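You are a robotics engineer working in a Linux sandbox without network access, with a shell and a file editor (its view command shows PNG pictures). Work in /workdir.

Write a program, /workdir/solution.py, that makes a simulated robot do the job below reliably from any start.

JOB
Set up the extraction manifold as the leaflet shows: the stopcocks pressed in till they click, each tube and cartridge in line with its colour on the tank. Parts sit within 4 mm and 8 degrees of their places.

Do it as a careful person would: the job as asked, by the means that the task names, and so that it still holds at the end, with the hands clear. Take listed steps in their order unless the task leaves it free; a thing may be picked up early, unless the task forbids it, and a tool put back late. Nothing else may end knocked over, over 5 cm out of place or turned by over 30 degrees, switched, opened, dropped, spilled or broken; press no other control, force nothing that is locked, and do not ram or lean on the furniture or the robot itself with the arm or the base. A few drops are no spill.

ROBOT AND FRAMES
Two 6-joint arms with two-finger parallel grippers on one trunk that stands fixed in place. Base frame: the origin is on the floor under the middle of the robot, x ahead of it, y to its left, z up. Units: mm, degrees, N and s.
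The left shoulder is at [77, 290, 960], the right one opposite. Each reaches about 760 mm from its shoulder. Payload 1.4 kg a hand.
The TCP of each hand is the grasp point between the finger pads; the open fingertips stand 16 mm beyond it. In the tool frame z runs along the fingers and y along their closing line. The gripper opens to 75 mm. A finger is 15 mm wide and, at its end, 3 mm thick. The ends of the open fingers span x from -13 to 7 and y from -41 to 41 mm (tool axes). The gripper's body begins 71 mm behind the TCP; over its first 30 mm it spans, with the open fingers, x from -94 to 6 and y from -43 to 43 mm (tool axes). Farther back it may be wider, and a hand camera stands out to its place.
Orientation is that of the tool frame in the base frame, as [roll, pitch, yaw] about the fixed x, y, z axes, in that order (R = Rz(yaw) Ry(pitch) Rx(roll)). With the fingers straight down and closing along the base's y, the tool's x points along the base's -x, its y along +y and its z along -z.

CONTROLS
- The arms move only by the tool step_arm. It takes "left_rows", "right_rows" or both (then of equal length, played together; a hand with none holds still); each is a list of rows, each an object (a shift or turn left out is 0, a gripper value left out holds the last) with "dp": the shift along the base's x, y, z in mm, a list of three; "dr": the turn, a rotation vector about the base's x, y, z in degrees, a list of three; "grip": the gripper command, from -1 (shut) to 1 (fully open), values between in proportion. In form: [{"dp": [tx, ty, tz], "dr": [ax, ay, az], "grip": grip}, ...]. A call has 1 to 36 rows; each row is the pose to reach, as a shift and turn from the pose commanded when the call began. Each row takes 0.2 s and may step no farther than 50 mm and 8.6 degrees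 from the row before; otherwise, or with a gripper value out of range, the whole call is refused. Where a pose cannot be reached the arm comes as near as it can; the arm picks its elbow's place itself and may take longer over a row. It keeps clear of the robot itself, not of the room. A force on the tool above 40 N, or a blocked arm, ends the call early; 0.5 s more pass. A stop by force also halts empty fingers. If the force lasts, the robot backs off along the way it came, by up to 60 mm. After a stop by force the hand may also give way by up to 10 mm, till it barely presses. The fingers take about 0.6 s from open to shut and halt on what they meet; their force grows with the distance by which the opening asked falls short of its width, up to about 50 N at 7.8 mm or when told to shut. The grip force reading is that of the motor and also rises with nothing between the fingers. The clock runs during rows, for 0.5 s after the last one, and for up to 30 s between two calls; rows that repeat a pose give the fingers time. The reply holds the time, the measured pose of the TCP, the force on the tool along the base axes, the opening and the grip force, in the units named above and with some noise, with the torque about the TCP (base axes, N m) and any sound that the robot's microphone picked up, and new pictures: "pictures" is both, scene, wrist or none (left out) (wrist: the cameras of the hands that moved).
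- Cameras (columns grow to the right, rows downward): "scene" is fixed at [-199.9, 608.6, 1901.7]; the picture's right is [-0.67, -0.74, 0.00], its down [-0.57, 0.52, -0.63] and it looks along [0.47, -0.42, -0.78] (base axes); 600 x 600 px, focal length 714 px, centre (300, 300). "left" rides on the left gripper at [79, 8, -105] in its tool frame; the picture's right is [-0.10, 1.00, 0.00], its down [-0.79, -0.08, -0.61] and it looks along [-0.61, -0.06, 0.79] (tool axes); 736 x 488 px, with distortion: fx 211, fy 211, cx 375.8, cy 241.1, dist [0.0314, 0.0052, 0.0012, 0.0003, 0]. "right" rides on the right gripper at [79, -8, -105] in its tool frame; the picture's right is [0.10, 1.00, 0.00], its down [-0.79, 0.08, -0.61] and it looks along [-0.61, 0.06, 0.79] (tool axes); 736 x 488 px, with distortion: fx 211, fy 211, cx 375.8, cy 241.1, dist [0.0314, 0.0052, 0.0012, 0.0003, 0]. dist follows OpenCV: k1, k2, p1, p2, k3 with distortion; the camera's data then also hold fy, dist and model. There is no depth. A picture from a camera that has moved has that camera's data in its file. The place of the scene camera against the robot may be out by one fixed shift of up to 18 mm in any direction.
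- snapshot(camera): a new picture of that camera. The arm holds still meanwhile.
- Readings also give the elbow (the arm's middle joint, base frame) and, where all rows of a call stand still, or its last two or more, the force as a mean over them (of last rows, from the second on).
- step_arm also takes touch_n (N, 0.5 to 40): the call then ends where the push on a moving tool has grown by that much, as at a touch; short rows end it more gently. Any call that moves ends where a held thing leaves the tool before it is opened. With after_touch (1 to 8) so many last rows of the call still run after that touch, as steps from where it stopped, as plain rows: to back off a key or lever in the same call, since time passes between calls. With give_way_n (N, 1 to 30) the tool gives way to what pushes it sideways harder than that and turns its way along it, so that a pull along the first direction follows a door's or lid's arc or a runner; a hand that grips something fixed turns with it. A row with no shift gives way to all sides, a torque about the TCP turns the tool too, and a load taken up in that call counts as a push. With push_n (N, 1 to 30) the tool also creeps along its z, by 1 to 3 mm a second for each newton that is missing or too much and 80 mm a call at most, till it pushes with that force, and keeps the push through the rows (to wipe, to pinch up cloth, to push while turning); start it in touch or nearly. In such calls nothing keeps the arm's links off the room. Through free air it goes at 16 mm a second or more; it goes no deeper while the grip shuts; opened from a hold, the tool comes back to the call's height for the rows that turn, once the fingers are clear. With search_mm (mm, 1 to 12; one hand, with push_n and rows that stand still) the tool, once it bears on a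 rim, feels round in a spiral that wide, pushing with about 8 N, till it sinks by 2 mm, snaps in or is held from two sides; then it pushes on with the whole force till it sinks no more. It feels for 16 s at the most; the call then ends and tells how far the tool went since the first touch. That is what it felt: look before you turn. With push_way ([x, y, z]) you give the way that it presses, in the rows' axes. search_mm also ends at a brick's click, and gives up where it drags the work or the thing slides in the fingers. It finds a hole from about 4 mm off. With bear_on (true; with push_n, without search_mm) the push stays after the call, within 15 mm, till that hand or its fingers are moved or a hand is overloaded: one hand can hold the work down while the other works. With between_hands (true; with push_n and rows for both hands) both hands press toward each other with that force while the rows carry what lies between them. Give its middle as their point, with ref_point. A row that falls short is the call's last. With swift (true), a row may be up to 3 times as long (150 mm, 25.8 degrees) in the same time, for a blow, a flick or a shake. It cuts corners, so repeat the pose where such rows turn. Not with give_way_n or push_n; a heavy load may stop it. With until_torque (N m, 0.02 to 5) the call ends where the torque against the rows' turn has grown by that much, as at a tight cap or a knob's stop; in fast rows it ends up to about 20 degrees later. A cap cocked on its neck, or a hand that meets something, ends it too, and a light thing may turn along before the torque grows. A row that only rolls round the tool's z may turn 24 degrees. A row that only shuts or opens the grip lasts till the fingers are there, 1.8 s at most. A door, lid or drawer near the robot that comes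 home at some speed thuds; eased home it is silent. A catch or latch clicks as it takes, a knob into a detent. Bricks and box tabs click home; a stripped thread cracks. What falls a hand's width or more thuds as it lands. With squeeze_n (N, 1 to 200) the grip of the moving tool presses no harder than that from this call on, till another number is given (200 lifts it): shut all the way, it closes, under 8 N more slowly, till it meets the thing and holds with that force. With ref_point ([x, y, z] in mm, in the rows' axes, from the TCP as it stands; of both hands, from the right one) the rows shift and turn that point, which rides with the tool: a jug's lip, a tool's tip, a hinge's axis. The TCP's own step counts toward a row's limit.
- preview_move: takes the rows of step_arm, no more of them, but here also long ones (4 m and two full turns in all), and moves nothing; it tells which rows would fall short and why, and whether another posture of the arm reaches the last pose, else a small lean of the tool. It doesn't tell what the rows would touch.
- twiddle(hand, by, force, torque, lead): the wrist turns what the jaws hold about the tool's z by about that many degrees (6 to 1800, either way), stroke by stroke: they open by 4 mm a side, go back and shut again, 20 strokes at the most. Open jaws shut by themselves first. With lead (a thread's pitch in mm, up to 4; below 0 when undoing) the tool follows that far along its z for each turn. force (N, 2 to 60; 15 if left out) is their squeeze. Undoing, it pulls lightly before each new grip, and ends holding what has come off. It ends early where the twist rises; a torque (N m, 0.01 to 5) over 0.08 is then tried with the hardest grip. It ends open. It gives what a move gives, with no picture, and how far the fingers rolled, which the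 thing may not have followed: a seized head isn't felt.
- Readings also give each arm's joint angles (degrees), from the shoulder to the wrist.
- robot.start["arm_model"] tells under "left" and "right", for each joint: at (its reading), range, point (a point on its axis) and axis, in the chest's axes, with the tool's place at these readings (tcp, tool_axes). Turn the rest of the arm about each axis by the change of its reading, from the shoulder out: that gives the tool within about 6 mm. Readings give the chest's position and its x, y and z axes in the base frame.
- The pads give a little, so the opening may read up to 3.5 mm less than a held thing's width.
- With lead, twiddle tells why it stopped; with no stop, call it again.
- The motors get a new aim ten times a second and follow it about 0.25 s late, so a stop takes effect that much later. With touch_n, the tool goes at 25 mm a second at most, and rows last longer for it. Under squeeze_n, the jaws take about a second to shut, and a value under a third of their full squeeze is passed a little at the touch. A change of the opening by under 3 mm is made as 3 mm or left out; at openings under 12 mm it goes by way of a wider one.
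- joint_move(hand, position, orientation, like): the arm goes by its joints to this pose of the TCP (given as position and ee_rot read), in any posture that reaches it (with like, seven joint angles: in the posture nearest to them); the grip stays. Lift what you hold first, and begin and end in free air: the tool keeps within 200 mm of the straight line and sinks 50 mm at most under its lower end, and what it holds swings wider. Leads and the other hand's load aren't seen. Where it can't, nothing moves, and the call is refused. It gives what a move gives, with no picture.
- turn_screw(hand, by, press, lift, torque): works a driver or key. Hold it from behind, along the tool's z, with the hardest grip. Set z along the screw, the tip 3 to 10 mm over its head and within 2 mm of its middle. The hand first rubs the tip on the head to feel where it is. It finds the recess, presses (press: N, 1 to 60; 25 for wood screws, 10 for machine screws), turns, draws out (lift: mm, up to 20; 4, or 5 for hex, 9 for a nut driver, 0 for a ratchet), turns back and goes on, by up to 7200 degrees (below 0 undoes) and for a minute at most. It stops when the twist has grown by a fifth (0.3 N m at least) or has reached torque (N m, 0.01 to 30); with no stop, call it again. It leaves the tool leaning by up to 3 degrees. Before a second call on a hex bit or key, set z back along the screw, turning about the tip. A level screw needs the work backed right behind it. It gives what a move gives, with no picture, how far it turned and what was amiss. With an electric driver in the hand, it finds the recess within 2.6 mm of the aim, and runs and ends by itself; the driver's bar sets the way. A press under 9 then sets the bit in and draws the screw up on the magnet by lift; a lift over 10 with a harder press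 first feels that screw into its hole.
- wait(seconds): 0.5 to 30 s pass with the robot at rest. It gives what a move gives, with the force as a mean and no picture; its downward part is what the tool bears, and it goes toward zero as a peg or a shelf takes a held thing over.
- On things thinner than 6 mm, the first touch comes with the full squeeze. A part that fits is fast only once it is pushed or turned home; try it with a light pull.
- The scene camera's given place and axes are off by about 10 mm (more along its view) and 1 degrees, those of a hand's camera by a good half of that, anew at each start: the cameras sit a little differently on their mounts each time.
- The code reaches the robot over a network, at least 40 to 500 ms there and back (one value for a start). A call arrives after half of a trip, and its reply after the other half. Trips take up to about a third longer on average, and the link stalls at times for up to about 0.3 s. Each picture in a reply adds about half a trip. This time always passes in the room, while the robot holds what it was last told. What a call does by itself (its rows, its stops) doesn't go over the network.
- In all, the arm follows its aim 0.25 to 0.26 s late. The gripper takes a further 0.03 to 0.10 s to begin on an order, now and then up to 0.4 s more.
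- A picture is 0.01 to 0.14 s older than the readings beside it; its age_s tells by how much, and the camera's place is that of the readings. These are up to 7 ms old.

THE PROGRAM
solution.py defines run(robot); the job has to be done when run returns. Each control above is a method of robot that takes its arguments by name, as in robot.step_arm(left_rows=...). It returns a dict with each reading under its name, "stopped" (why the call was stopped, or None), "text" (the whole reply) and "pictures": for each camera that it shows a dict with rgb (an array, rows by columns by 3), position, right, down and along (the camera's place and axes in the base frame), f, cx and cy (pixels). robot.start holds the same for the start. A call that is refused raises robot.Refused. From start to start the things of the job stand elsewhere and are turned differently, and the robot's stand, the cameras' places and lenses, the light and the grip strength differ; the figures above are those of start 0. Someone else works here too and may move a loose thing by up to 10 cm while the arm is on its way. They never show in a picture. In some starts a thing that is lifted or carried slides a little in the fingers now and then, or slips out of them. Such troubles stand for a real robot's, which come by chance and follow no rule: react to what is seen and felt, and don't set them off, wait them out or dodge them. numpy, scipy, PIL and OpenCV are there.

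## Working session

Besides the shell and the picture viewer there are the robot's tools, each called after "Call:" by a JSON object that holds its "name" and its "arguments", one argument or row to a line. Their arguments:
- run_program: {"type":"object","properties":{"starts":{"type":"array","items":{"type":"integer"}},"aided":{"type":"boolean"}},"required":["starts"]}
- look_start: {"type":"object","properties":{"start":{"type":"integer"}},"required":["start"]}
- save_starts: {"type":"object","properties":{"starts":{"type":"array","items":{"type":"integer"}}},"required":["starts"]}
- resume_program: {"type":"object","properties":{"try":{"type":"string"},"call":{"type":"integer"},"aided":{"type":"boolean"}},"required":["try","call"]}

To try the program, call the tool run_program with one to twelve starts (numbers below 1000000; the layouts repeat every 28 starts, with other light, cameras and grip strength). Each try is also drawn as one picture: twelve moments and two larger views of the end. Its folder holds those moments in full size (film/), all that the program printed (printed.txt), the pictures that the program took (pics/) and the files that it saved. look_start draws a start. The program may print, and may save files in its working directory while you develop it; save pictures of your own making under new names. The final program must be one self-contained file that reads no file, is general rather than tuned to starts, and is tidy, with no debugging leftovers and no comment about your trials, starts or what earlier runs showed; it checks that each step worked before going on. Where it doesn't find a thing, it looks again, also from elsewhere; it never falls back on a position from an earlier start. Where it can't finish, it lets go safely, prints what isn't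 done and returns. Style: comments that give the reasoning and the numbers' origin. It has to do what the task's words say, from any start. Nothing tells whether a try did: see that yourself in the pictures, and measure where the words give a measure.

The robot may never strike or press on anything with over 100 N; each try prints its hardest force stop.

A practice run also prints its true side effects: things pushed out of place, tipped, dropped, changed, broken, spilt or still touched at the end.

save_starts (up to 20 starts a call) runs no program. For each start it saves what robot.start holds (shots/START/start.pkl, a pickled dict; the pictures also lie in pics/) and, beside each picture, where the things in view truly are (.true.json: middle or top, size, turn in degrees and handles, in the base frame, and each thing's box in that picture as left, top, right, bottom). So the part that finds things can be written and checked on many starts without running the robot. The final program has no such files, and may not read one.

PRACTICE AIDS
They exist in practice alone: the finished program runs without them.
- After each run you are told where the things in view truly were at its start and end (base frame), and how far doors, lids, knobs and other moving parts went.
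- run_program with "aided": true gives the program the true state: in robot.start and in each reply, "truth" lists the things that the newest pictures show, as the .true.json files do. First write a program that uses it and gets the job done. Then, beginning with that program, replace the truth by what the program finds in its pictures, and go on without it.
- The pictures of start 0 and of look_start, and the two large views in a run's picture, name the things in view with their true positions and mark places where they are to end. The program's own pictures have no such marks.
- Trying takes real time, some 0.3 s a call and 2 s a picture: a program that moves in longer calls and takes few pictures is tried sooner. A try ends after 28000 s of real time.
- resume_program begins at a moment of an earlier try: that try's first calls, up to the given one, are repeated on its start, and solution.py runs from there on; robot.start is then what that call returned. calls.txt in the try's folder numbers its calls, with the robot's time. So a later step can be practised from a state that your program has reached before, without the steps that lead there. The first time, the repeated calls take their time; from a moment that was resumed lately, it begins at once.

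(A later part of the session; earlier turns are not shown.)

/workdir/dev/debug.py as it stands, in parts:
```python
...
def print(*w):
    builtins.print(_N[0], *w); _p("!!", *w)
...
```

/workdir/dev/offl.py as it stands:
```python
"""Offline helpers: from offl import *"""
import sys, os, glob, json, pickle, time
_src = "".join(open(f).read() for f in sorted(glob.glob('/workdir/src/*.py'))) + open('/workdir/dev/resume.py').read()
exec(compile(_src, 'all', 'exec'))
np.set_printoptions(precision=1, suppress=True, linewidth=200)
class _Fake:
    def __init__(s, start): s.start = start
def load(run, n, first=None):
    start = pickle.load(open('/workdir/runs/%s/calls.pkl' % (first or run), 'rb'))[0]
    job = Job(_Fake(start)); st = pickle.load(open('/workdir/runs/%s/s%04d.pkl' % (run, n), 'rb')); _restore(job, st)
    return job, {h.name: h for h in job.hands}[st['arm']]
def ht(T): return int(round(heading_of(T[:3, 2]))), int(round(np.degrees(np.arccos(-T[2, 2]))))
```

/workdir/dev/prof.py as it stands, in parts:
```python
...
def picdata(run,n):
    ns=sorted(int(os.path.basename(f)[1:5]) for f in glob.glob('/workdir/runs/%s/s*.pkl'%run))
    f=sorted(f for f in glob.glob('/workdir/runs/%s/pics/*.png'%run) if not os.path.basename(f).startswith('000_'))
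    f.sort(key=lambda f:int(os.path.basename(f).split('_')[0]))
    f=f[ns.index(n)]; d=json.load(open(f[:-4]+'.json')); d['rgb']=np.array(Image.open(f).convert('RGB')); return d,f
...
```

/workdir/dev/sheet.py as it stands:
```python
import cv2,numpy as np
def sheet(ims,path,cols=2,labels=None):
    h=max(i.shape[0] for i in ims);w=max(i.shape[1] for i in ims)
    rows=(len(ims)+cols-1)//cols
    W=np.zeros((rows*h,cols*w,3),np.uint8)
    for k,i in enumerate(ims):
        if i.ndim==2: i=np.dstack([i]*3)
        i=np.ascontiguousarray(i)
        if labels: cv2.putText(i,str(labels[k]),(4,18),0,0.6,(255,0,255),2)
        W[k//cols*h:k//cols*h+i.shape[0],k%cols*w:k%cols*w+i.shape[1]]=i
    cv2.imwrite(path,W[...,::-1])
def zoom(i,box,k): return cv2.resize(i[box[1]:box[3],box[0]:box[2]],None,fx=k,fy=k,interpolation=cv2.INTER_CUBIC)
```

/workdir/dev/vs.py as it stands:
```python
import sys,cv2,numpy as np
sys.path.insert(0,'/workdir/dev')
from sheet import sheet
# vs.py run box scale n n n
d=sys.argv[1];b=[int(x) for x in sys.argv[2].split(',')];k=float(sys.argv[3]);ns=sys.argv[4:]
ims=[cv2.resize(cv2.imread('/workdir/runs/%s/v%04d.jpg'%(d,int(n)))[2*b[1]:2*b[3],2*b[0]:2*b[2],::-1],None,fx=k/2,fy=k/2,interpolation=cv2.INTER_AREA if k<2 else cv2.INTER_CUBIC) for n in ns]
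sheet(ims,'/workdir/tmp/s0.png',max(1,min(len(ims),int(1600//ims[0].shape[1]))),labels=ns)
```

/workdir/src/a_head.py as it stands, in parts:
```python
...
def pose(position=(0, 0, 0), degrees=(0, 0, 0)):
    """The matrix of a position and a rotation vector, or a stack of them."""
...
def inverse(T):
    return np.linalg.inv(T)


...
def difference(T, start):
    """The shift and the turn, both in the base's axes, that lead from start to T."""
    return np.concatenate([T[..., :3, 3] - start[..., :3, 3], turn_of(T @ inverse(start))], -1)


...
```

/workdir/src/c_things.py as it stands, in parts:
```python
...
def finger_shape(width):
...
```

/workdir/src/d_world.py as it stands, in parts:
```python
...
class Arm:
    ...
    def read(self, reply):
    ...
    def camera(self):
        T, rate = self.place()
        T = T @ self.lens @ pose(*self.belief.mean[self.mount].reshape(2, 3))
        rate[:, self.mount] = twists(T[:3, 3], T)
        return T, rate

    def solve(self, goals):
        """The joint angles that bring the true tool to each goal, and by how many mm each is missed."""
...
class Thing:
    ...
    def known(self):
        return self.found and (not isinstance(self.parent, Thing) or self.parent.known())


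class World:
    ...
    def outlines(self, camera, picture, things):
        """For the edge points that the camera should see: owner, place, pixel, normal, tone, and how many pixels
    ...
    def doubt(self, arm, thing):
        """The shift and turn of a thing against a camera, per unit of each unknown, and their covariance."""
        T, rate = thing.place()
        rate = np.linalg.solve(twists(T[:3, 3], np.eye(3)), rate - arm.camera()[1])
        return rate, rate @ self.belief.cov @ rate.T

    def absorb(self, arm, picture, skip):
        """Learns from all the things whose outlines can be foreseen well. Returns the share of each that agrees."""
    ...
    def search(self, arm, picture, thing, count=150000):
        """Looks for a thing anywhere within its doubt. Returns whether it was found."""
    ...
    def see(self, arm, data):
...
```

```bash
cd /workdir; for s in 8 12 13; do echo == $s; awk '$1>=22 && $1<=62' runs/011_start$s/log.txt | cut -c1-210 | head -52; done
```

```text
== 8
22     step r 8 [ 151.3   59.6 -107.8] [ -1.3 -20.4  -6. ]  -> [550.7, -276.9, 890.9] F [-3.8, -1.4, 0.0] w 28.0 0.0 
23   look r jump [-1.2  0.3  0.1] rack 0.52 
24     step r 4 [ 2.1 -1.  -5.2] [-0.1 -0.1 -0.4]  -> [553.2, -278.0, 886.1] F [-2.4, -0.3, -0.3] w 28.0 0.1 
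25     step r 3 [ 0.4 -0.1 -1.8] [-0.1 -0.2 -0.2]  -> [554.6, -277.8, 884.8] F [-0.9, 0.1, 0.6] w 28.0 0.0 
26     step r 6 [ -0.8  -0.9 -30.2] [0.1 0.2 0.3]  -> [552.9, -278.2, 856.2] F [-0.1, -0.1, 1.2] w 28.0 0.0 
27   look r jump [-0.3  0.3  0.2] cartrB 0.07 rack 0.45 
28     step r 3 [ 0.6 -0.7 -1.9] [0.  0.  0.2]  -> [552.6, -279.1, 853.7] F [-2.0, -0.2, -0.6] w 28.0 0.0 
29     step r 3 [ 0.7 -0.1 -0.2] [ 0.  -0.1  0. ]  -> [553.4, -278.9, 853.3] F [-2.1, -0.3, 0.3] w 28.0 0.1 
30     step r 2 [0. 0. 0.] [0. 0. 0.]  -> [554.0, -279.1, 853.8] F [-3.4, -0.4, 0.7] w 12.9 56.8 
31   look r jump [-0.1  0.4  0.2] cartrB 0.00 rack* 0.87 ('held', array([ 0.5,  0.8,  0.3,  1.2, -0.5, -0.5]), 226)
31 * pick rack 12.9 [-1.6  0.5 -0.1 -0.6 -1.2 -0.4]
32     step r 8 [ 0.   0.9 45. ] [ 0. -0.  0.]  -> [552.4, -278.0, 891.0] F [1.0, 0.5, -2.7] w 12.9 56.4 
33   look r jump [ 0.  0. -0.] rack* 0.85 ('held', array([ 0.1,  0.1, -0. ,  0.1, -0. , -0.2]), 260)
34     step r 4 [-0.   1.9 96. ] [ 0. -0. -0.]  -> [554.2, -275.6, 986.2] F [-0.9, -0.7, -3.3] w 12.9 56.8 
35     step r 14 [-19.3 346.8  -5. ] [ 1.1  0.6 15.9]  -> [534.5, 71.6, 986.8] F [-6.0, -6.1, -3.2] w 12.9 56.7 
36     step r 1 [ 0.4 -0.2 -6.9] [-0.4  0.4 -0.3]  -> [535.6, 70.6, 982.1] F [0.2, -1.3, -1.3] w 12.9 57.5 
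37   look r jump [-0. -0.  0.] rack* 0.69 ('held', array([-0.1, -0.1,  0. , -0. ,  0. , -0.1]), 210)
38   look l jump [-0.  -0.   0.1] finge 0.96 rack* 0.12 ('held', array([-0., -0., -0., -0.,  0., -0.]), 210)
39     step r 4 [-0.7  0.8 -8.9] [ 0.  -0.1 -0. ]  -> [535.9, 69.5, 972.9] F [2.7, 3.7, 3.2] w 12.9 56.9 
40   look r jump [-0. -0.  0.] rack* 0.66 ('held', array([-0.2, -0.1,  0. , -0.1,  0.1, -0.1]), 201)
41   look l jump [-0. -0.  0.] finge 0.96 rack* 0.10 ('held', array([-0., -0., -0., -0.,  0., -0.]), 201)
42     step r 3 [-1.1  1.8 -0.1] [0.1 0.2 0.6]  -> [536.1, 69.9, 972.8] F [-2.4, -2.0, -0.9] w 12.9 56.8 
43   look r jump [-0. -0.  0.] rack* 0.68 ('held', array([-0.1, -0.1, -0.1, -0. ,  0. , -0. ]), 206)
44   look l jump [-0.  -0.   0.1] finge 0.97 rack* 0.11 ('held', array([-0., -0., -0., -0.,  0., -0.]), 206)
45     step r 3 [-1.2  1.3  0.2] [0.1 0.3 0.4]  -> [535.0, 71.2, 973.4] F [3.7, 2.5, 2.5] w 12.9 56.6 
46   look r jump [-0.  0.  0.] rack* 0.67 ('held', array([-0.2, -0.1, -0.4, -0. , -0. , -0. ]), 200)
47   look l jump [-0.  -0.   0.1] finge 0.97 rack* 0.09 ('held', array([-0., -0., -0., -0.,  0., -0.]), 200)
48     step r 3 [-0.1 -0.1 -2.5] [0.  0.1 0.1]  -> [535.0, 71.5, 972.9] F [1.5, -1.1, 3.2] w 12.9 56.7 
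49     step r 3 [-0.  -0.3 -2.5] [0.1 0.  0.1]  -> [535.3, 71.2, 972.0] F [1.7, 0.3, 6.8] w 12.9 57.2 
50     step r 3 [-0.3 -0.1 -2.5] [0.1 0.1 0.1]  -> [536.4, 71.0, 971.5] F [1.8, 0.7, 6.4] w 12.9 56.7 
51     step r 3 [-1.4 -0.  -2.5] [0.  0.3 0.2]  -> [535.9, 71.5, 971.1] F [1.7, 2.2, 7.6] w 12.9 56.9 
52     step r 3 [0.  0.  5.7] [0. 0. 0.]  -> [535.4, 70.8, 971.9] F [-2.6, -4.7, -0.7] w 12.9 56.6 
52 * lower 3.0 [  2.1   0.2 123.5   0.2  -1.   -0.3] [-3.5 -4.3 -0.8]
53   look r jump [-0. -0.  0.] rack* 0.39 ('held', array([-0. , -0.1,  0.2, -0.2,  0.2, -0. ]), 124)
54   look l jump [-0. -0.  0.] finge 0.97 rack* 0.12 ('held', array([ 0., -0., -0., -0., -0.,  0.]), 124)
55     step r 1 [-0.   0.   1.3] [-0.  0. -0.]  -> [535.1, 71.1, 972.0] F [-4.6, -5.9, -2.9] w 12.9 56.4 
56   look r jump [-0.  0.  0.] rack* 0.46 ('held', array([ 0. , -0.1,  0. , -0.1, -0.1,  0.1]), 133)
57   look l jump [-0.  0.  0.] finge 0.97 rack* 0.11 ('held', array([-0., -0., -0., -0.,  0., -0.]), 133)
58     step r 3 [-0.4 -0.2 -2.5] [-0.1  0.   0.1]  -> [535.1, 70.9, 971.8] F [3.0, 1.6, 5.4] w 12.9 56.8 
59     step r 3 [-0.5 -0.  -2.5] [-0.1  0.1  0.1]  -> [534.9, 71.0, 971.3] F [2.5, 0.8, 6.4] w 12.9 57.1 
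60     step r 3 [-0.5 -0.1 -2.5] [-0.1  0.1  0.1]  -> [535.7, 71.4, 970.6] F [2.1, 1.4, 7.0] w 12.9 57.1 
61     step r 3 [0. 0. 4.] [0. 0. 0.]  -> [535.9, 71.5, 971.0] F [-2.7, -4.9, -1.8] w 12.9 56.8 
61 * lower 3.0 [  2.2   1.  122.8   0.3  -0.4  -0.2] [-3.4 -4.8 -0.5]
62   look r jump [ 0. -0. -0.] rack* 0.42 ('held', array([ 0.1,  0. ,  0.5,  0. , -0. ,  0.1]), 137)
== 12
22     step r 8 [ 135.    71.  -111.7] [  2.8 -19.4  20.5]  -> [539.0, -269.1, 891.5] F [-1.9, -0.8, 1.2] w 27.5 0.0 
23   look r jump [-4.9  3.6 -0.5] tank 0.59 cartrB 0.07 rack 0.89 cartr 0.77 
24     step r 4 [ 2.3 -1.6 -4.5] [-0.2 -0.5 -0.1]  -> [541.8, -269.7, 886.7] F [-0.4, 0.6, 1.8] w 27.5 0.0 
25     step r 3 [ 0.4 -0.7 -2. ] [-0.2 -0.4 -0.2]  -> [542.7, -269.3, 884.8] F [0.1, -0.2, 0.7] w 27.5 0.0 
26     step r 6 [ -0.2  -1.5 -30.4] [-0.  -0.3 -0.2]  -> [542.9, -271.3, 855.0] F [1.5, 0.5, 1.4] w 27.5 0.0 
27   look r jump [-0.2  1.1 -0.5] tank 0.30 rack 0.58 cartr 0.76 
28     step r 3 [ 0.2 -0.9 -0.4] [-0.   0.1  0. ]  -> [542.4, -272.2, 853.3] F [-1.5, 0.2, 1.2] w 27.5 0.0 
29     step r 2 [0. 0. 0.] [0. 0. 0.]  -> [543.0, -272.1, 854.1] F [-0.7, 0.1, -0.2] w 13.0 57.3 
30   look r jump [0.4 0.9 0. ] tank 0.45 cartrB 0.00 rack* 0.87 cartr 0.71 ('held', array([ 0.6,  0.6,  0.5,  1.3, -0.1, -0.3]), 228)
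30 * pick rack 13.0 [-2.3 -0.5  0.2 -0.2 -1.1 -0.4]
31     step r 8 [ 0.   0.3 45.5] [ 0. -0.  0.]  -> [540.4, -272.1, 893.7] F [-0.3, 0.1, -3.5] w 13.0 56.6 
32   look r jump [-0.7  1.2 -0.2] tank 0.59 cartrB 0.00 rack* 0.83 cartr 0.79 ('held', array([ 0.1,  0.3,  0.1,  0.1,  0.1, -0.1]), 240)
33     step r 4 [-0.1  0.3 96.8] [ 0. -0.  0.]  -> [540.1, -271.8, 990.7] F [0.0, 0.6, -3.0] w 13.0 55.9 
34     step r 14 [ 15.9 354.6   1.1] [ 2.1 -0.1  3.9]  -> [556.6, 81.9, 994.2] F [-6.8, -5.9, -3.3] w 13.0 57.1 
35     step r 1 [-0.8  1.2 -6. ] [ 0.5  0.5 -0.2]  -> [555.1, 80.9, 982.2] F [4.7, 4.4, 0.2] w 13.0 56.5 
36   look r jump [-0.  0. -0.] tank 0.00 tube B 0.08 rack* 0.66 tube 0.08 ('held', array([-0.1,  0.1,  0.1,  0.1, -0. ,  0.1]), 196)
37   look l jump [ 1.8  1.5 -1.2] finge 0.96 tank 0.46 rack* 0.08 tube 0.89 ('held', array([-0., -0.,  0.,  0.,  0., -0.]), 196)
38     step r 3 [ 0.8  2.6 -1.1] [ 0.8 -0.3  0. ]  -> [555.9, 84.3, 983.1] F [2.8, 2.5, 0.4] w 13.0 57.0 
39   look r jump [-0. -0.  0.] tube B 0.08 rack* 0.65 tube 0.06 ('held', array([ 0.1, -0. ,  0.1,  0.1,  0. ,  0. ]), 186)
40   look l jump [ 0.  -0.1 -0.1] finge 0.96 tank 0.45 rack* 0.06 tube 0.93 ('held', array([-0.,  0.,  0.,  0.,  0., -0.]), 186)
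41     step r 3 [ 0.1 -0.6 -2.5] [-0.1  0.  -0. ]  -> [555.5, 83.9, 979.6] F [4.9, 3.8, 0.1] w 13.0 57.1 
42     step r 3 [ 0.4 -0.2 -2.5] [-0.  -0.  -0.1]  -> [556.9, 84.3, 978.3] F [3.6, 3.6, 0.4] w 13.0 56.9 
43     step r 3 [-0.8 -0.7 -2.5] [-0.1  0.1 -0. ]  -> [556.6, 83.9, 977.9] F [3.9, 4.5, 0.7] w 13.0 56.7 
44     step r 3 [-0.7 -0.5 -2.6] [-0.2  0.2  0.1]  -> [556.8, 83.4, 977.5] F [-5.3, -5.3, -3.5] w 13.0 57.6 
45     step r 3 [-0.8 -0.1 -2.5] [-0.2  0.2  0.1]  -> [557.0, 84.5, 977.3] F [1.1, 0.3, 0.8] w 13.0 57.5 
46     step r 3 [0.  0.  5.6] [0. 0. 0.]  -> [555.4, 83.4, 981.2] F [0.1, -0.6, -0.7] w 13.0 57.1 
46 * lower 3.0 [ -0.1   0.4 125.1   0.3  -0.3  -0.2] [-3.9 -3.5 -2.9]
47   look r jump [-0. -0.  0.] tube B 0.08 rack* 0.64 tube 0.08 ('held', array([ 0. , -0.2, -0.2,  0.1, -0.2,  0.1]), 190)
48   look l jump [ 0.   0.  -0.1] finge 0.97 tank 0.57 rack* 0.29 tube 0.96 ('held', array([-0., -0.,  0.,  0.,  0., -0.]), 190)
49     step r 1 [ 0.  -0.   0.4] [-0. -0. -0.]  -> [555.4, 83.3, 980.7] F [-0.4, -0.9, -1.1] w 13.0 57.5 
50   look r jump [-0.   0.  -0.4] tube B 0.08 rack* 0.64 tube 0.08 ('held', array([ 0. , -0.1,  0.1, -0.1, -0.1,  0.1]), 188)
51   look l jump [-0.   0.  -0.1] finge 0.96 tank 0.56 rack* 0.27 tube 0.93 ('held', array([-0., -0.,  0., -0.,  0., -0.]), 188)
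52     step r 3 [ 0.5 -0.2 -2.5] [ 0.   0.1 -0. ]  -> [555.1, 83.1, 978.6] F [1.2, 1.5, 0.6] w 13.0 57.4 
53     step r 3 [ 0.7  0.1 -2.5] [ 0.1 -0.  -0. ]  -> [556.9, 83.9, 977.1] F [-2.1, -2.2, -1.2] w 13.0 57.4 
54     step r 3 [-0.7 -0.6 -2.6] [-0.   0.1 -0. ]  -> [557.9, 84.3, 976.8] F [3.1, 2.6, 3.8] w 13.0 56.9 
55     step r 3 [-1.7 -1.1 -2.5] [-0.2  0.3  0. ]  -> [557.2, 84.9, 976.5] F [-3.6, -2.2, 0.3] w 13.0 56.2 
56     step r 3 [-1.2 -1.5 -2.5] [-0.3  0.4  0. ]  -> [558.0, 83.8, 976.3] F [2.3, 2.9, 5.3] w 13.0 57.1 
57     step r 3 [0.  0.  5.9] [0. 0. 0.]  -> [556.1, 82.2, 977.8] F [-3.8, -2.4, -2.0] w 13.0 56.5 
57 * lower 3.0 [  0.6  -0.2 121.1   0.4  -0.4  -0.1] [-4.7 -4.  -1.9]
58   look r jump [-0. -0. -0.] tube B 0.08 rack* 0.55 tube 0.08 ('held', array([ 0.2, -0.1, -0.4, -0. , -0.1,  0.1]), 163)
59   look l jump [ 0.1 -0.1 -0.2] finge 0.97 tank 0.70 rack* 0.28 tube 0.96 ('held', array([-0.,  0.,  0.,  0.,  0., -0.]), 163)
60     step r 1 [-0.  -0.1  4.4] [-0. -0.  0.]  -> [553.3, 79.7, 977.7] F [-5.3, -5.8, -2.7] w 13.0 57.0 
61   look r jump [-0. -0. -0.] tank 0.00 tube B 0.08 rack* 0.58 tube 0.08 ('held', array([ 0.2, -0.2,  0.3, -0.2, -0. ,  0.1]), 166)
62   look l jump [ 0.1 -0.1 -0.2] finge 0.97 tank 0.70 rack* 0.06 tube 1.00 ('held', array([-0.,  0.,  0.,  0.,  0., -0.]), 166)
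== 13
22     step r 9 [ 155.8   73.9 -112.1] [  1.4 -14.8  12.7]  -> [556.2, -259.4, 886.9] F [-2.1, -0.8, 1.4] w 27.5 0.1 
23   look r jump [ 1.1 -1.4 -0.4] rack 0.95 
24     step r 4 [ 1.7  1.3 -5.6] [ 0.3 -0.2  0.2]  -> [559.4, -258.2, 882.5] F [-1.0, -0.7, 1.2] w 27.5 0.0 
25     step r 3 [-0.5  0.3 -2.5] [-0.1 -0.1 -0.2]  -> [558.7, -257.2, 879.0] F [1.1, -0.2, 1.0] w 27.5 0.0 
26     step r 5 [ -0.1  -0.6 -29.1] [-0.1  0.1 -0.3]  -> [558.8, -257.2, 850.4] F [0.8, -0.1, 0.9] w 27.5 0.1 
27   look r jump [-0.1 -0.5 -0. ] cartrB 0.89 rack 0.92 
28     step r 2 [0. 0. 0.] [0. 0. 0.]  -> [558.6, -257.9, 849.5] F [-2.8, -0.4, 0.4] w 13.1 49.7 
29   look r jump [0.3 0.1 0.4] cartrB 0.89 rack* 0.97 ('held', array([-0.1,  0.8,  0.2,  1.2, -0. ,  0. ]), 295)
29 * pick rack 13.1 [-1.1  0.1 -0.4  0.2 -1.  -0.2]
30     step r 8 [ 0.2 -0.2 45. ] [-0. -0.  0.]  -> [560.8, -257.8, 890.4] F [-0.2, 0.1, -2.2] w 0.0 34.8 ('EXTRA', {'stopped': 'stopped in row 8 (right hand): the held thing left the tool; the commanded pose is
30 !! Setback: the rack has slipped out of the fingers
31     step l 6 [-131.3   68.5   16.5] [ 1.1  4.8 14.8]  -> [399.8, 330.5, 995.3] F [1.8, 0.0, 2.1] w 74.9 0.0 
32     step r 5 [-77.   -0.6  69.4] [ -2.5  20.  -11.8]  -> [484.3, -259.0, 957.7] F [0.1, -0.5, -1.8] w 74.9 0.0 
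33   look r jump [-0.2 -1.1 -0.2] finge 0.99 tank 0.97 cartrB 0.54 cartr 0.83 
33 * search r rack True [ 559.8 -260.9  747.3] -78.8
33 * plan rack 7 right (90, 45) spin 0.0 fall 0 room [8.  5.3]
34     step l 6 [130.8 -68.6 -18.3] [ -0.9  -4.8 -14.9]  -> [527.3, 265.5, 978.5] F [-3.8, 0.3, -2.1] w 74.9 0.1 
35     step l 1 [ 3.2 -3.5 -1.6] [-0.1 -0.5 -0.7]  -> [530.7, 260.9, 975.1] F [4.8, 0.1, -0.1] w 74.9 0.0 
35 * watch left [532.6 259.4 979.9] (-15, 35)
36     step r 5 [ 72.2   1.6 -72.6] [  2.1 -19.6  10.7]  -> [554.7, -257.7, 888.1] F [2.1, 0.7, 1.6] w 28.2 0.0 
37   look r jump [-0.4  0.9 -0.2] rack 0.93 
38     step r 4 [ 0.6 -0.9 -5.6] [ 0.1 -0.4  0.6]  -> [555.8, -258.6, 881.5] F [0.3, 0.1, 1.7] w 28.2 0.0 
39     step r 3 [-0.2 -0.1 -1.8] [-0.  -0.2  0.1]  -> [556.0, -258.9, 880.3] F [0.1, 0.1, 0.7] w 28.2 0.0 
40     step r 6 [ -0.6   0.3 -30.3] [ 0.  -0.2  0.3]  -> [555.8, -258.5, 849.0] F [1.2, 0.5, 0.2] w 28.2 0.2 
41   look r jump [ 0.   0.6 -0. ] cartrB 1.00 rack 0.93 cartr 1.00 
42     step r 3 [-0.4 -0.4  0.2] [ 0.  -0.2 -0. ]  -> [555.6, -258.5, 848.8] F [0.6, 0.8, 0.3] w 28.2 0.0 
43     step r 2 [0. 0. 0.] [0. 0. 0.]  -> [555.7, -258.8, 848.7] F [1.2, 0.3, 0.6] w 13.1 50.1 
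44   look r jump [0.2 0.3 0.2] cartrB 1.00 rack* 0.92 cartr 0.91 ('held', array([-0.1,  0.7,  0.3,  0.6, -0. ,  0. ]), 265)
44 * pick rack 13.1 [-1.1 -0.1  0.6  0.  -0.7 -0.2]
45     step r 8 [ 0.2 -0.1 45. ] [ 0. -0.  0.]  -> [551.3, -258.2, 889.2] F [0.3, -1.1, -3.3] w 13.1 50.0 
46   look r jump [ 0.2 -0.5 -0.3] tank 0.88 rack* 0.89 ('held', array([-0.1,  0.2,  0.1,  0. ,  0. , -0. ]), 273)
47     step r 4 [ 0.4 -0.2 96. ] [-0. -0. -0.]  -> [553.5, -259.0, 985.1] F [1.0, 0.6, -2.4] w 13.1 49.8 
48     step r 13 [-30.9 317.    4.8] [ 0.3 -0.1 -3. ]  -> [523.7, 59.0, 993.4] F [-5.2, -4.7, -3.5] w 13.1 50.2 
49     step r 1 [-1.1 -0.9 -9. ] [ 0.3  0.2 -0.8]  -> [521.2, 56.9, 980.7] F [6.0, 6.0, -0.1] w 13.1 49.6 
50   look r jump [-1.1  0.8 -0.4] rack* 0.78 tube 0.93 ('held', array([-0.1,  0. , -0.1,  0. , -0. , -0. ]), 235)
51   look l jump [ 0.6  0.4 -0.4] finge 0.93 tube B 0.86 rack* 0.79 tube 0.88 ('held', array([ 0. , -0. , -0.1, -0.2, -0.1, -0. ]), 235)
52     step r 3 [ 2.4  0.5 -1.8] [ 0.8 -0.7 -0.2]  -> [523.5, 56.6, 979.0] F [4.1, 4.4, -0.7] w 13.1 50.1 
53   look r jump [-0.7  1.  -0. ] rack* 0.79 tube 0.94 ('held', array([0. , 0. , 0.2, 0.1, 0.1, 0. ]), 238)
54   look l jump [ 0.  -0.1 -0.1] finge 0.93 tube B 0.83 rack* 0.80 tube 0.87 ('held', array([-0. , -0. , -0.1, -0.2, -0. , -0. ]), 238)
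55     step r 3 [ 0.1  0.  -2.5] [ 0. -0. -0.]  -> [523.5, 56.7, 976.6] F [2.3, 2.7, 0.2] w 13.1 49.8 
56     step r 3 [ 0.  -0.  -2.5] [ 0. -0. -0.]  -> [523.3, 56.8, 973.2] F [4.3, 3.1, 0.1] w 13.1 50.5 
57     step r 3 [ 0.2  0.  -2.5] [ 0.1 -0.1 -0. ]  -> [523.6, 56.8, 969.8] F [3.5, 3.6, -1.3] w 13.1 50.1 
58     step r 3 [-0.1  0.1 -2.5] [ 0.  -0.1 -0. ]  -> [523.6, 56.5, 966.9] F [3.8, 4.0, 0.2] w 13.1 49.3 
59     step r 3 [-0.3  0.3 -2.5] [-0.   0.   0.1]  -> [523.7, 57.0, 966.4] F [2.3, 2.3, -0.3] w 13.1 50.2 
60     step r 3 [-0.3 -0.  -2.5] [-0.1  0.   0. ]  -> [522.8, 57.2, 961.8] F [3.7, 3.8, -1.2] w 13.1 49.8 
61     step r 5 [  0.2   0.1 -12. ] [-0.   0.   0.1]  -> [522.6, 57.5, 951.9] F [3.3, 2.5, 0.2] w 13.1 50.8 
62     step r 5 [  0.2  -0.1 -12. ] [-0.1  0.1  0. ]  -> [522.3, 56.9, 939.6] F [3.6, 3.7, -0.3] w 13.1 49.8 
```

```bash
cd /workdir && for s in 8 12; do echo == $s; awk '$1<=22' runs/011_start$s/log.txt | cut -c1-200; done; cd dev; python vs.py 011_start8 0,0,736,488 1 4 7 38 37
```

```text
== 8
1     step r 9 [161.6 147.3 -39.6] [  0.4 -25.6   0.3]  -> [429.6, -298.3, 960.9] F [-1.6, -0.2, -1.4] w 74.9 0.0 
3   look r jump [0. 0. 0.] finge 0.99 
3 * search r cartridge board True [ 441.6 -253.4  740. ] -94.9
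3 * search r rack True [ 550.9 -263.3  748. ] -95.0
3 * search r tank True [514.1  79.1 740. ] -79.4
4     step r 5 [  11.3 -107.6  -39.3] [ -1.8   9.8 -14.7]  -> [441.6, -407.7, 924.3] F [-3.3, 2.5, -1.4] w 74.9 0.1 
5   look r jump [-0.   0.1 -0.1] finge 0.99 cartrB 0.28 rack 0.33 stopc 0.08 cartr 0.09 
6     step r 11 [ -5.6 274.5  17.1] [  1.7 -14.6  45.1]  -> [438.1, -133.2, 939.0] F [-2.9, -1.8, -1.5] w 74.9 0.0 
7   look r jump [-0.2 -0.1 -0.3] finge 0.80 tank 0.03 cartrB 0.07 rack 0.11 cartr 0.13 
8     step r 8 [  65.2 -131.7   -5.6] [  2.1 -11.5 -43.8]  -> [500.2, -263.8, 934.7] F [-3.3, -0.9, -0.9] w 74.9 0.1 
9   look r jump [2.8 1.6 1.4] finge 0.93 cartrB 0.00 rack 0.52 
10     step r 6 [-100.7  -70.5   65.7] [ 0.8 11.2 15.4]  -> [402.5, -336.5, 998.0] F [-0.8, 1.6, -1.6] w 74.9 0.0 
11     step l 11 [ 181.  -175.8  -40. ] [ -0.3 -25.7  -0.3]  -> [430.4, 298.4, 963.7] F [2.3, 0.5, 1.7] w 74.9 0.0 
13   look l jump [0. 0. 0.] finge 0.91 
13 * search l tube board True [518.3 365.2 740. ] -99.2
13 * search l lid True [396.5 384.1 748. ] -99.4
13 * search l tank True [543.3  67.7 740. ] -82.4
14     step l 5 [ 24.6 103.8 -41.7] [-3.   8.2 15.4]  -> [458.0, 403.7, 922.3] F [-4.5, -1.5, -1.1] w 74.9 0.0 
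15   look l jump [-2.1  2.3  0.1] finge 0.99 tank 0.95 tube B 0.97 lid 0.81 tube 0.86 
16     step l 11 [ -18.  -281.8   22. ] [ -2.5 -15.1 -44.5]  -> [436.5, 122.4, 941.9] F [-1.9, 0.7, -0.3] w 74.9 0.0 
17   look l jump [ 3.2 -1.  -0.2] finge 0.99 tank 0.93 tube B 1.00 cartrB 1.00 rack 0.42 tube 0.95 stopc 0.57 cartr 0.56 
18     step l 8 [ 75.3 132.2  -7.3] [ -2.3 -10.   44.9]  -> [510.7, 252.7, 934.8] F [-4.0, -0.1, -1.0] w 74.9 0.0 
19   look l jump [ 0.2 -1.8 -0.1] finge 0.83 tank 0.86 tube B 1.00 tube 0.91 
20     step l 6 [-96.8  76.6  69.2] [  0.    9.4 -14.3]  -> [417.1, 330.4, 1004.9] F [0.8, 0.3, 0.0] w 74.9 0.0 
20 * plan rack 7 right (90, 50) spin 0.0 fall 0 room [8.  2.7]
21     step l 7 [142.8 -61.1 -18.3] [ -0.4  -4.7 -16.1]  -> [560.2, 269.6, 988.0] F [-4.8, 0.8, -1.5] w 74.9 0.1 
21 * watch left [548.5 274.9 982.9] (-15, 35)
22     step r 8 [ 151.3   59.6 -107.8] [ -1.3 -20.4  -6. ]  -> [550.7, -276.9, 890.9] F [-3.8, -1.4, 0.0] w 28.0 0.0 
== 12
1     step r 9 [161.1 145.4 -39.2] [  0.4 -25.6   0.3]  -> [430.6, -300.1, 962.1] F [2.7, 0.1, 0.5] w 75.0 0.0 
3   look r jump [0. 0. 0.] finge 0.99 
3 * search r cartridge board True [ 426.2 -256.1  740. ] -88.0
3 * search r rack True [ 536.6 -253.1  748. ] -88.1
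3 * search r tank True [524.5  93.  740. ] -84.3
4     step r 5 [  11.9 -109.1  -40.1] [ -3.1   9.4 -14.7]  -> [444.5, -408.6, 922.8] F [-3.5, 0.6, -0.9] w 75.0 0.0 
5   look r jump [ 0.  0. -0.] finge 0.94 cartrB 0.13 rack 0.25 stopc 0.00 cartr 0.05 
6     step r 11 [ -6.4 273.8  18.8] [  1.8 -14.2  45. ]  -> [436.7, -135.3, 941.0] F [-3.8, -1.8, -1.9] w 75.0 0.0 
7   look r jump [-0.1 -0.  -0. ] finge 0.99 tank 0.03 cartrB 0.29 rack 0.12 cartr 0.16 
8     step r 8 [  67.3 -132.1   -7.2] [  2.6 -12.  -44.3]  -> [503.7, -267.4, 933.8] F [-2.1, 0.1, 0.8] w 75.0 0.1 
9   look r jump [0.  0.  0.7] finge 0.80 cartrB 0.00 rack 0.42 
10     step r 6 [-98.8 -71.   68.5] [ 0.3 11.6 16. ]  -> [406.3, -338.6, 1001.8] F [0.5, 0.5, -1.6] w 75.0 0.0 
11     step l 8 [142.7 133.4 -40.9] [  0.3 -25.7   0.3]  -> [431.0, 300.8, 962.2] F [3.2, -0.7, 1.1] w 75.0 0.1 
13   look l jump [0. 0. 0.] finge 1.00 
13 * search l tube board True [541.4 367.5 740. ] -90.3
13 * search l lid True [417.8 367.2 748. ] -90.5
13 * search l tank True [560.9  73.9 740. ] -88.9
14     step l 5 [ 15.1  99.8 -44.1] [-1.7 11.3 13.7]  -> [448.0, 400.0, 919.1] F [-3.2, -2.1, -1.9] w 75.0 0.1 
15   look l jump [-0.9  1.1 -0.2] finge 0.99 tank 0.98 tube B 0.79 lid 0.89 tube 0.90 
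16     step l 11 [ -12.9 -270.9   18.7] [ -2.2 -14.8 -44.6]  -> [432.8, 128.3, 937.2] F [-1.3, 0.5, 0.4] w 75.0 0.1 
17   look l jump [-0.5 -1.3  0.3] finge 1.00 tank 0.98 tube B 0.85 cartrB 0.92 rack 0.73 tube 0.93 stopc 0.60 cartr 0.73 
18     step l 8 [ 74.3 131.9 -10.5] [ -0.7 -10.8  45. ]  -> [506.1, 259.9, 926.4] F [-3.1, 0.5, -0.8] w 75.0 0.0 
19   look l jump [-0.1 -1.6 -0.5] finge 0.93 tank 0.94 tube B 0.97 lid 1.00 tube 0.90 
20     step l 6 [-97.9  71.7  71.7] [ -1.9   9.8 -14.1]  -> [411.0, 332.3, 997.9] F [2.3, -0.6, 0.4] w 75.0 0.0 
20 * plan rack 7 right (110, 50) spin 0.0 fall 0 room [8.  0.4]
21     step l 7 [162.2 -52.5 -19.4] [ -0.8  -4.9 -15.9]  -> [572.2, 280.4, 980.0] F [-4.8, 0.3, -1.5] w 75.0 0.1 
21 * watch left [564.7 281.3 982.8] (-15, 35)
22     step r 8 [ 135.    71.  -111.7] [  2.8 -19.4  20.5]  -> [539.0, -269.1, 891.5] F [-1.9, -0.8, 1.2] w 27.5 0.0 [ WARN:0@0.013] global loadsave.cpp:275 findDecoder imread_('/workdir/runs/011_start8/v0004.jpg'): can't open/read file: check file path/integrity
Traceback (most recent call last):
  File "/workdir/dev/vs.py", line 6, in <module>
    ims=[cv2.resize(cv2.imread('/workdir/runs/%s/v%04d.jpg'%(d,int(n)))[2*b[1]:2*b[3],2*b[0]:2*b[2],::-1],None,fx=k/2,fy=k/2,interpolation=cv2.INTER_AREA if k<2 else cv2.INTER_CUBIC) for n in ns]
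                    ~~~~~~~~~~~~~~~~~~~~~~~~~~~~~~~~~~~~~~~~~~~~~~~~~~~^^^^^^^^^^^^^^^^^^^^^^^^^^^^^^^^^^
TypeError: 'NoneType' object is not subscriptable
```

```bash
cd /workdir/dev && cat >> offl.py <<'E'
from PIL import Image
def shots(run): return sorted(int(os.path.basename(f)[1:5]) for f in glob.glob('/workdir/runs/%s/s[0-9]*.pkl'%run))
def picdata(run,n):
    f=[f for f in glob.glob('/workdir/runs/%s/pics/*.png'%run) if not os.path.basename(f).startswith('000_')]
    f.sort(key=lambda f:int(os.path.basename(f).split('_')[0]))
    f=f[shots(run).index(n)]; d=json.load(open(f[:-4]+'.json')); d['rgb']=np.array(Image.open(f).convert('RGB')); return d
_calls={}
def calls(run):
    if run not in _calls: _calls[run]=pickle.load(open('/workdir/runs/%s/calls.pkl'%run,'rb'))
    return _calls[run]
def feed(job,run,n):
    """sets both hands' readings from call n (1-based) of the run, without fading twice"""
    rep=calls(run)[1][n-1][2]
    for h in job.hands: h.read(rep); h.fingers.shape=finger_shape(h.width)
def overlay(job,arm,pic,k=2):
    W=job.world; im=cv2.resize(pic.rgb.astype(np.uint8),None,fx=k,fy=k,interpolation=cv2.INTER_CUBIC)
    for p in W.outlines(arm.camera()[0],pic,[t for t in W.things if t.known()])[2]:
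        cv2.circle(im,tuple(int(round(a)) for a in (p+.5)*k-.5),1,(255,0,255),-1)
    return im[::-1,::-1].copy()
def names(sh): 
    by={}
    for t,v in sh.items(): by.setdefault(t.name[:5]+('B' if 'board' in t.name else ''),[]).append(v)
    return ' '.join('%s %.2f'%(n,np.median(v)) for n,v in by.items())
E
cat > t2.py <<'E'
from offl import *
for run in ('011_start8','011_start12','011_start0','011_start5'):
    job,h=load(run,5); W=job.world; pic=W.see(h,picdata(run,5))
    print(run,'doubt',np.sqrt(np.diag(W.doubt(h,job.cartridge_board)[1])))
    m0,c0=W.belief.mean.copy(),W.belief.cov.copy(); before=inverse(h.camera()[0])@job.cartridge_board.pose()
    im=overlay(job,h,pic); Image.fromarray(im).save('/workdir/tmp/o_%s.png'%run)
    r=W.search(h,pic,job.cartridge_board); d=W.belief.mean-m0
    print(r,'mahal',np.sqrt(d@np.linalg.solve(c0,d)),'change',difference(h.camera()[0]@before,job.cartridge_board.pose()),'offsets',W.belief.mean[h.offsets],W.belief.mean[h.base],W.belief.mean[h.mount])
    print(names(W.absorb(h,pic,None)))
E
python t2.py
```

```text
011_start8 doubt [3.  2.1 2.  0.4 0.2 0.2]
True mahal 3.2688444443251736 change [ 9.4 -0.5 -0.2 -0.5 -0.1 -0.1] offsets [-0.1 -0.4  0.3  0.9 -1.2  4.9] [ 0.  -0.6 -2.1  0.  -0.5 -0. ] [ 1.4 -1.1 -0.5 -0.2 -0.1  0.1]
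finge 0.99 cartrB 1.00 rack 0.87 cartr 0.85
011_start12 doubt [3.2 2.  2.  0.4 0.3 0.2]
True mahal 3.359694091988559 change [ 9.9  0.1 -0.4 -0.6 -0.2  0.1] offsets [-0.2 -0.8  0.5  1.2 -1.8  5.5] [ 0.2 -0.6 -1.9  0.2 -0.3 -0. ] [  7.   -0.6 -15.6  -0.6   0.2   0.4]
finge 0.94 cartrB 0.39 rack 0.84 cartr 0.74
011_start0 doubt [2.6 2.  2.  0.3 0.2 0.2]
True mahal 2.471706120891695 change [-1.5 -0.2  0.2  0.3 -0.  -0.2] offsets [-0.3  0.8 -0.   1.7  0.7 -1.4] [-0.3 -0.4  3.1 -0.2 -0.3 -0. ] [-0.1 -3.9  2.3 -0.3  0.4  0.3]
finge 1.00 cartrB 0.98 rack 0.85 stopc 0.69 cartr 0.85
011_start5 doubt [2.7 2.  2.  0.3 0.3 0.2]
True mahal 2.587875479990681 change [-3.7  0.9  0.5  0.2  0.1 -0.1] offsets [-0.2 -0.   0.6  1.4  0.7 -2.2] [ 0.1 -0.4  3.8  0.1 -0.1 -0. ] [-0.3  1.7 -9.  -0.3  0.7  0.8]
finge 1.00 cartrB 0.96 rack 0.89 stopc 0.57 cartr 0.87
```

```bash
cd /workdir/dev && cat > t2.py <<'E'
from offl import *
rows=[]
for run in sorted(glob.glob('/workdir/runs/01[01]_*')):
    run=os.path.basename(run)
    if run in('011_start8','011_start12'): continue
    job,h=load(run,shots(run)[-1]); m=job.world.belief.mean
    for h in job.hands:
        rows.append(np.r_[m[h.offsets],m[h.base],m[h.mount],m[h.softness]*10,m[h.bloom]])
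        print(run[4:],h.name[0],m[h.offsets],m[h.base],m[h.mount],(m[h.softness]*10)[1:5],m[h.bloom].round(2))
rows=np.array(rows); np.set_printoptions(precision=2)
print(rows.mean(0)); print(rows.std(0))
E
python t2.py
```

```text
start1 l [-0.5  0.1  0.6 -1.1 -1.  -1.8] [-0.8  2.3 -0.3  0.1 -1.1  0. ] [ 5.2  2.5  5.1 -0.1 -0.3  0.2] [ 0.2 -0.1 -0.2  5.4] [0.2]
start1 r [-0.8  0.4 -0.  -0.4 -3.4  4.3] [ 1.3 -3.2 -1.8 -0.1 -1.3 -0. ] [-2.3  0.4 -1.1  0.   0.3 -0.2] [ 0.2  0.1 -0.7  1.2] [0.1]
start4 l [ 1.9  0.2 -0.7 -4.  -0.7  4.6] [-4.5  3.2 -3.   0.  -1.2 -0.1] [ -1.1  -2.1 -12.3   0.2  -0.2   0.4] [ 0.3  0.  -0.8  5.4] [0.3]
start4 r [-1.6  0.9 -0.   2.5  1.4  1.9] [ 2.8 -3.  -2.6 -0.2 -1.3 -0. ] [-2.7  2.8 -7.3 -0.1 -0.3 -0.3] [ 0.  -0.1 -0.6  3.1] [0.2]
start0 l [ 0.6  0.3  0.1 -1.3  0.8  1.6] [-6.2 -0.6 -1.  -0.  -1.1 -0. ] [-2.3  5.8 -2.8 -0.7 -0.   0.3] [0.1 0.1 0.1 5.8] [0.3]
start0 r [ 0.  -0.   0.   2.7  0.8 -1.5] [ 6.4 -0.4 -3.4 -0.1 -0.7 -0. ] [-0.3 -4.   2.1 -0.4  0.5  0.3] [ 0.2  0.1 -0.5  0.1] [0.2]
start10 l [-0.1  0.  -0.5  3.2  0.7 -1.3] [-1.5 -1.3 -3.7  0.1 -0.6  0. ] [ 2.5 -1.6 -8.1  0.1  0.6 -0. ] [0.3 0.1 0.4 8.7] [0.3]
start10 r [ 0.6  0.  -0.3  2.2  1.   0.5] [ 0.3  0.3 -4.2  0.1 -0.7  0. ] [-2.   5.   6.1 -0.2  0.   0.3] [ 0.1  0.2 -1.2  3.2] [0.2]
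start11 l [ 0.7  0.2 -0.2 -2.8  0.5 -0.4] [-2.5  0.5  0.5  0.1 -0.8 -0. ] [ 2.1 -1.8  7.9 -0.4 -0.5 -0.1] [ 0.1 -0.1  0.1  8. ] [0.4]
start11 r [-0.1  0.1 -0.1 -0.6  1.   2.5] [ 2.7 -1.6 -1.5  0.  -0.9 -0. ] [ 2.   4.8 -7.1 -0.2  0.1 -0.4] [ 0.1  0.  -1.3 -2. ] [0.3]
start13 l [ 0.   0.1  0.  -1.7  0.6  2.4] [-2.7  0.4 -0.8 -0.  -1.  -0. ] [ 4.2  0.9 -5.8 -0.7  0.3  0.1] [ 0.2 -0.  -0.2 12.7] [0.3]
start13 r [-0.4  0.1  0.1 -0.4 -1.4  0.7] [ 3.3 -1.4 -1.7 -0.1 -0.9 -0. ] [ 2.9 -0.4 -6.1 -0.4  0.3 -0. ] [ 0.1  0.2 -1.4  2.5] [0.2]
start2 l [ 0.3  0.5  0.2 -1.9  0.9  2.9] [-4.7  0.2 -0.1  0.1 -1.3 -0. ] [ 3.2 -1.3  1.6 -0.1 -0.   0. ] [ 0.1  0.1 -0.1  9.4] [0.2]
start2 r [0.2 0.1 0.7 0.2 0.9 2.4] [ 4.7 -1.3 -0.6  0.2 -1.  -0. ] [-0.9  3.2 12.5 -0.4 -0.   0.6] [ 0.1  0.2 -0.2 -5.5] [0.2]
start3 l [ 0.2 -0.1 -0.3 -0.5  0.1  0.5] [-3.  -1.1 -0.9  0.  -0.4 -0. ] [ -3.5   0.4 -13.5  -0.3  -0.3  -0.6] [ 0.1  0.1 -0.   9.8] [0.2]
start3 r [-0.5  0.3  0.3  1.  -0.7 -2.6] [ 3.7 -0.  -2.1 -0.  -1.3 -0. ] [-2.1 -0.3 -8.9 -0.2  0.8 -0.1] [ 0.2  0.  -1.  -3.8] [0.3]
start5 l [ 0.3  0.7 -0.4  0.6  0.7  2.3] [-3.1 -2.4 -1.9  0.  -1.2 -0. ] [ 0.7  2.2 -3.4 -0.4 -0.4  0.6] [0.1 0.  0.8 8.8] [0.4]
start5 r [-0.3  0.2 -0.3  2.6  0.6 -2.5] [ 3.8  1.4 -4.1  0.1 -0.8 -0. ] [  0.2   1.9 -10.   -0.3   0.5   0.9] [ 0.1  0.2 -1.1  5.3] [0.1]
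start6 l [0.4 0.6 0.  1.  0.2 1.8] [-4.   1.6 -0.5 -0.  -1.  -0. ] [-3.8  4.6  2.4 -0.6 -0.4  0.4] [ 0.1 -0.  -0.2  5.8] [0.2]
start6 r [-0.4 -0.2  0.   4.  -0.8  0.8] [ 4.4 -2.4 -6.4 -0.1 -0.9 -0. ] [ 2.   4.6 -2.7  0.   0.6 -0. ] [ 0.3  0.1 -1.4  0.8] [0.1]
start7 l [-0.2  0.4  0.4  0.9  0.4 -0.7] [ 7.3 -1.9 -0.7  0.  -1.2  0. ] [-4.8 -0.6 -0.3 -0.7 -0.2  0.2] [0.1 0.1 0.  9.6] [0.2]
start7 r [ 0.5 -0.5 -0.1 -2.5  1.5  0.4] [-7.   1.  -1.7 -0.  -0.4  0. ] [ 0.2  3.6 -4.6 -0.7 -0.1  0.2] [ 0.2  0.1 -0.6  1.9] [0.2]
start9 l [-0.1  0.3  0.1 -2.7 -0.1  1. ] [-3.1 -0.4  0.6 -0.1 -1.   0. ] [-4.7 -2.4  8.4  0.1 -0.4 -0. ] [ 0.1  0.1 -0.2  2.5] [0.2]
start9 r [-0.4  0.5  0.2 -1.4 -1.9 -2.1] [ 3.3 -0.6 -1.7 -0.2 -1.4 -0. ] [ 2.6 10.7  5.7 -0.1 -0.4 -0.4] [ 0.2  0.1 -0.9 -0. ] [0.2]
[ 0.02  0.22 -0.01 -0.01  0.09  0.73  0.03 -0.43 -1.81 -0.01 -0.98 -0.01 -0.11  1.63 -1.77 -0.28  0.01  0.08  0.    0.15  0.07 -0.47  4.11 -0.    0.23]
[0.64 0.29 0.32 2.09 1.13 2.   4.04 1.6  1.64 0.1  0.27 0.02 2.82 3.26 6.84 0.26 0.37 0.34 0.   0.07 0.08 0.57 4.51 0.   0.07]
```

```bash
cd /workdir && for r in runs/010_* runs/011_*; do echo "== $r"; grep -E "heard|stopped|!!" $r/log.txt | grep -v "'snap'\|does not go in\|not clicked" | sed 's/step.*EXTRA//' | cut -c1-260; grep -E "look.*held" $r/log.txt | python3 -c "
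import sys,re
for l in sys.stdin:
    m=re.search(r'array\(\[(.*?)\]\)',l); v=[float(x) for x in m.group(1).split(',')]
    if abs(v[2])>2.0 or max(map(abs,v[:2]))>1.8 or max(map(abs,v[3:]))>3.5: print('   slide?',l.split()[0],l.split()[2],re.search(r'(\w+)\*',l).group(1) if '*' in l else '',v)
" | head -8; done
```

```text
== runs/010_start1
   slide? 410 r stopc [-0.7, -0.2, -7.0, -1.0, 1.0, 0.4]
   slide? 702 r cartr [-0.4, 0.1, -9.0, -0.9, 0.9, 0.0]
   slide? 822 r cartr [0.0, 0.0, -6.0, -0.0, -0.0, -0.0]
== runs/010_start4
== runs/011_start0
555 !! Setback: the tank is not where it was
== runs/011_start10
335 !! Setback: the lid is not where it was
== runs/011_start11
   slide? 884 r cartr [0.1, 0.1, -6.0, 0.0, -0.0, 0.0]
== runs/011_start12
   slide? 169 r rack [-0.0, -0.0, -3.0, -0.0, -0.0, 0.0]
   slide? 186 r rack [-0.2, -0.1, -13.0, -0.0, -0.0, 0.0]
   slide? 200 r rack [-0.1, -0.1, -6.0, -0.0, -0.0, 0.0]
   slide? 218 r rack [-0.0, -0.0, -3.0, 0.0, -0.0, 0.0]
   slide? 244 r rack [-0.1, -0.1, -6.0, 0.0, -0.0, 0.0]
   slide? 250 r rack [-0.2, -0.1, -13.0, -0.0, -0.0, -0.0]
   slide? 265 r rack [-0.0, -0.0, -3.0, 0.0, -0.0, 0.0]
   slide? 368 r  [-0.1, -0.1, -6.0, 0.0, 0.0, -0.0]
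== runs/011_start13
30     ', {'stopped': 'stopped in row 8 (right hand): the held thing left the tool; the commanded pose is now the measured one'})
30 !! Setback: the rack has slipped out of the fingers
== runs/011_start2
939     ', {'heard': 'thud'})
== runs/011_start3
   slide? 429 r stopc [0.0, -0.1, -3.0, -0.0, -0.0, 0.0]
   slide? 447 r stopc [-0.0, -0.1, -3.0, -0.0, -0.0, 0.0]
== runs/011_start5
   slide? 56 r rack [-0.1, -0.2, -5.1, -0.1, 0.0, -0.1]
   slide? 333 l lid [-0.0, 0.1, -13.0, -0.0, -0.0, -0.0]
   slide? 391 l lid [-0.6, -0.7, -6.3, -0.4, 0.6, 0.5]
== runs/011_start6
== runs/011_start7
   slide? 378 r stopc [-0.2, -0.2, -4.0, 0.1, 0.1, -0.6]
   slide? 388 r stopc [0.2, 0.0, 4.0, 0.3, -0.7, 0.2]
== runs/011_start8
   slide? 177 r rack [-0.0, -0.1, -13.0, 0.0, -0.0, 0.0]
   slide? 314 r  [-0.0, -0.1, -6.0, -0.0, 0.0, -0.0]
   slide? 378 r  [-0.0, -0.0, -3.0, -0.0, 0.0, -0.0]
   slide? 402 r  [-0.0, -0.0, -3.0, -0.0, -0.0, 0.0]
   slide? 419 r  [-0.0, -0.0, -3.0, 0.0, -0.0, -0.0]
   slide? 422 r  [-0.0, -0.1, -6.0, 0.0, -0.0, 0.0]
   slide? 425 r  [-0.0, -0.1, -13.0, 0.0, -0.0, 0.0]
   slide? 442 r  [-0.0, -0.0, -3.0, 0.0, -0.0, -0.0]
== runs/011_start9
```

```bash
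cd /workdir && for r in runs/010_* runs/011_*; do echo -n "$r: "; grep -E '\* (plan stopcock|press)' $r/log.txt | awk '$3=="plan"{h=substr($6,1,1) $8} $3=="press"{printf "%s %s%s | ", h, substr($4,1,1), $5}'; echo; done; grep -h '\* set_in' runs/011_start5/log.txt | tail -1 | sed 's/.*real/real/'
```

```text
runs/010_start1: r55) T22.4 | r50) T18.0 | r45) T22.8 | r35) T20.5 | r30) T17.3 | r30) T21.1 | 
runs/010_start4: r40) F24.4 | l20) F32.1 | l20) F32.4 | l20) F32.3 | l20) F33.5 | 
runs/011_start0: r50) T19.3 | r45) T16.1 | r40) T23.6 | l25) F32.5 | l25) F33.5 | l25) F31.2 | l25) F32.8 | 
runs/011_start10: r55) T18.1 | r45) F24.2 | l20) T24.3 | r45) F25.3 | l20) T24.0 | r35) T22.0 | r30) T16.9 | r30) T24.5 | 
runs/011_start11: r55) F20.8 | l20) T20.5 | r55) T21.8 | r50) T23.5 | r35) T22.5 | r30) T21.3 | r25) T26.4 | 
runs/011_start12: 
runs/011_start13: r50) T23.9 | r45) T20.4 | r40) T16.9 | r35) T29.3 | r30) T16.1 | r30) T22.0 | 
runs/011_start2: r60) F20.8 | l25) T21.5 | r55) F21.2 | l25) T21.7 | r55) F23.1 | l30) T24.7 | r40) T27.4 | r35) T20.9 | r35) T18.1 | 
runs/011_start3: r55) F15.6 | l25) T21.6 | r55) T22.1 | r50) T23.8 | r35) T28.8 | r30) T21.5 | r30) T22.7 | 
runs/011_start5: r40) T22.9 | r40) T26.5 | r35) T25.8 | r30) T20.6 | r30) T21.5 | r25) T19.1 | 
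runs/011_start6: r60) F16.2 | l25) T29.9 | r55) T22.0 | r50) T21.3 | r40) T22.8 | r35) T22.5 | r30) T25.9 | 
runs/011_start7: r55) T20.9 | r50) F22.5 | l20) T24.2 | r50) F22.1 | l25) T21.8 | r40) T21.3 | r40) T19.5 | r35) T26.3 | 
runs/011_start8: 
runs/011_start9: r60) T19.7 | r55) F22.8 | l30) T24.8 | r50) T16.9 | r35) T26.6 | r30) T25.6 | r25) T25.3 | 
real 2596 cpu 282
```

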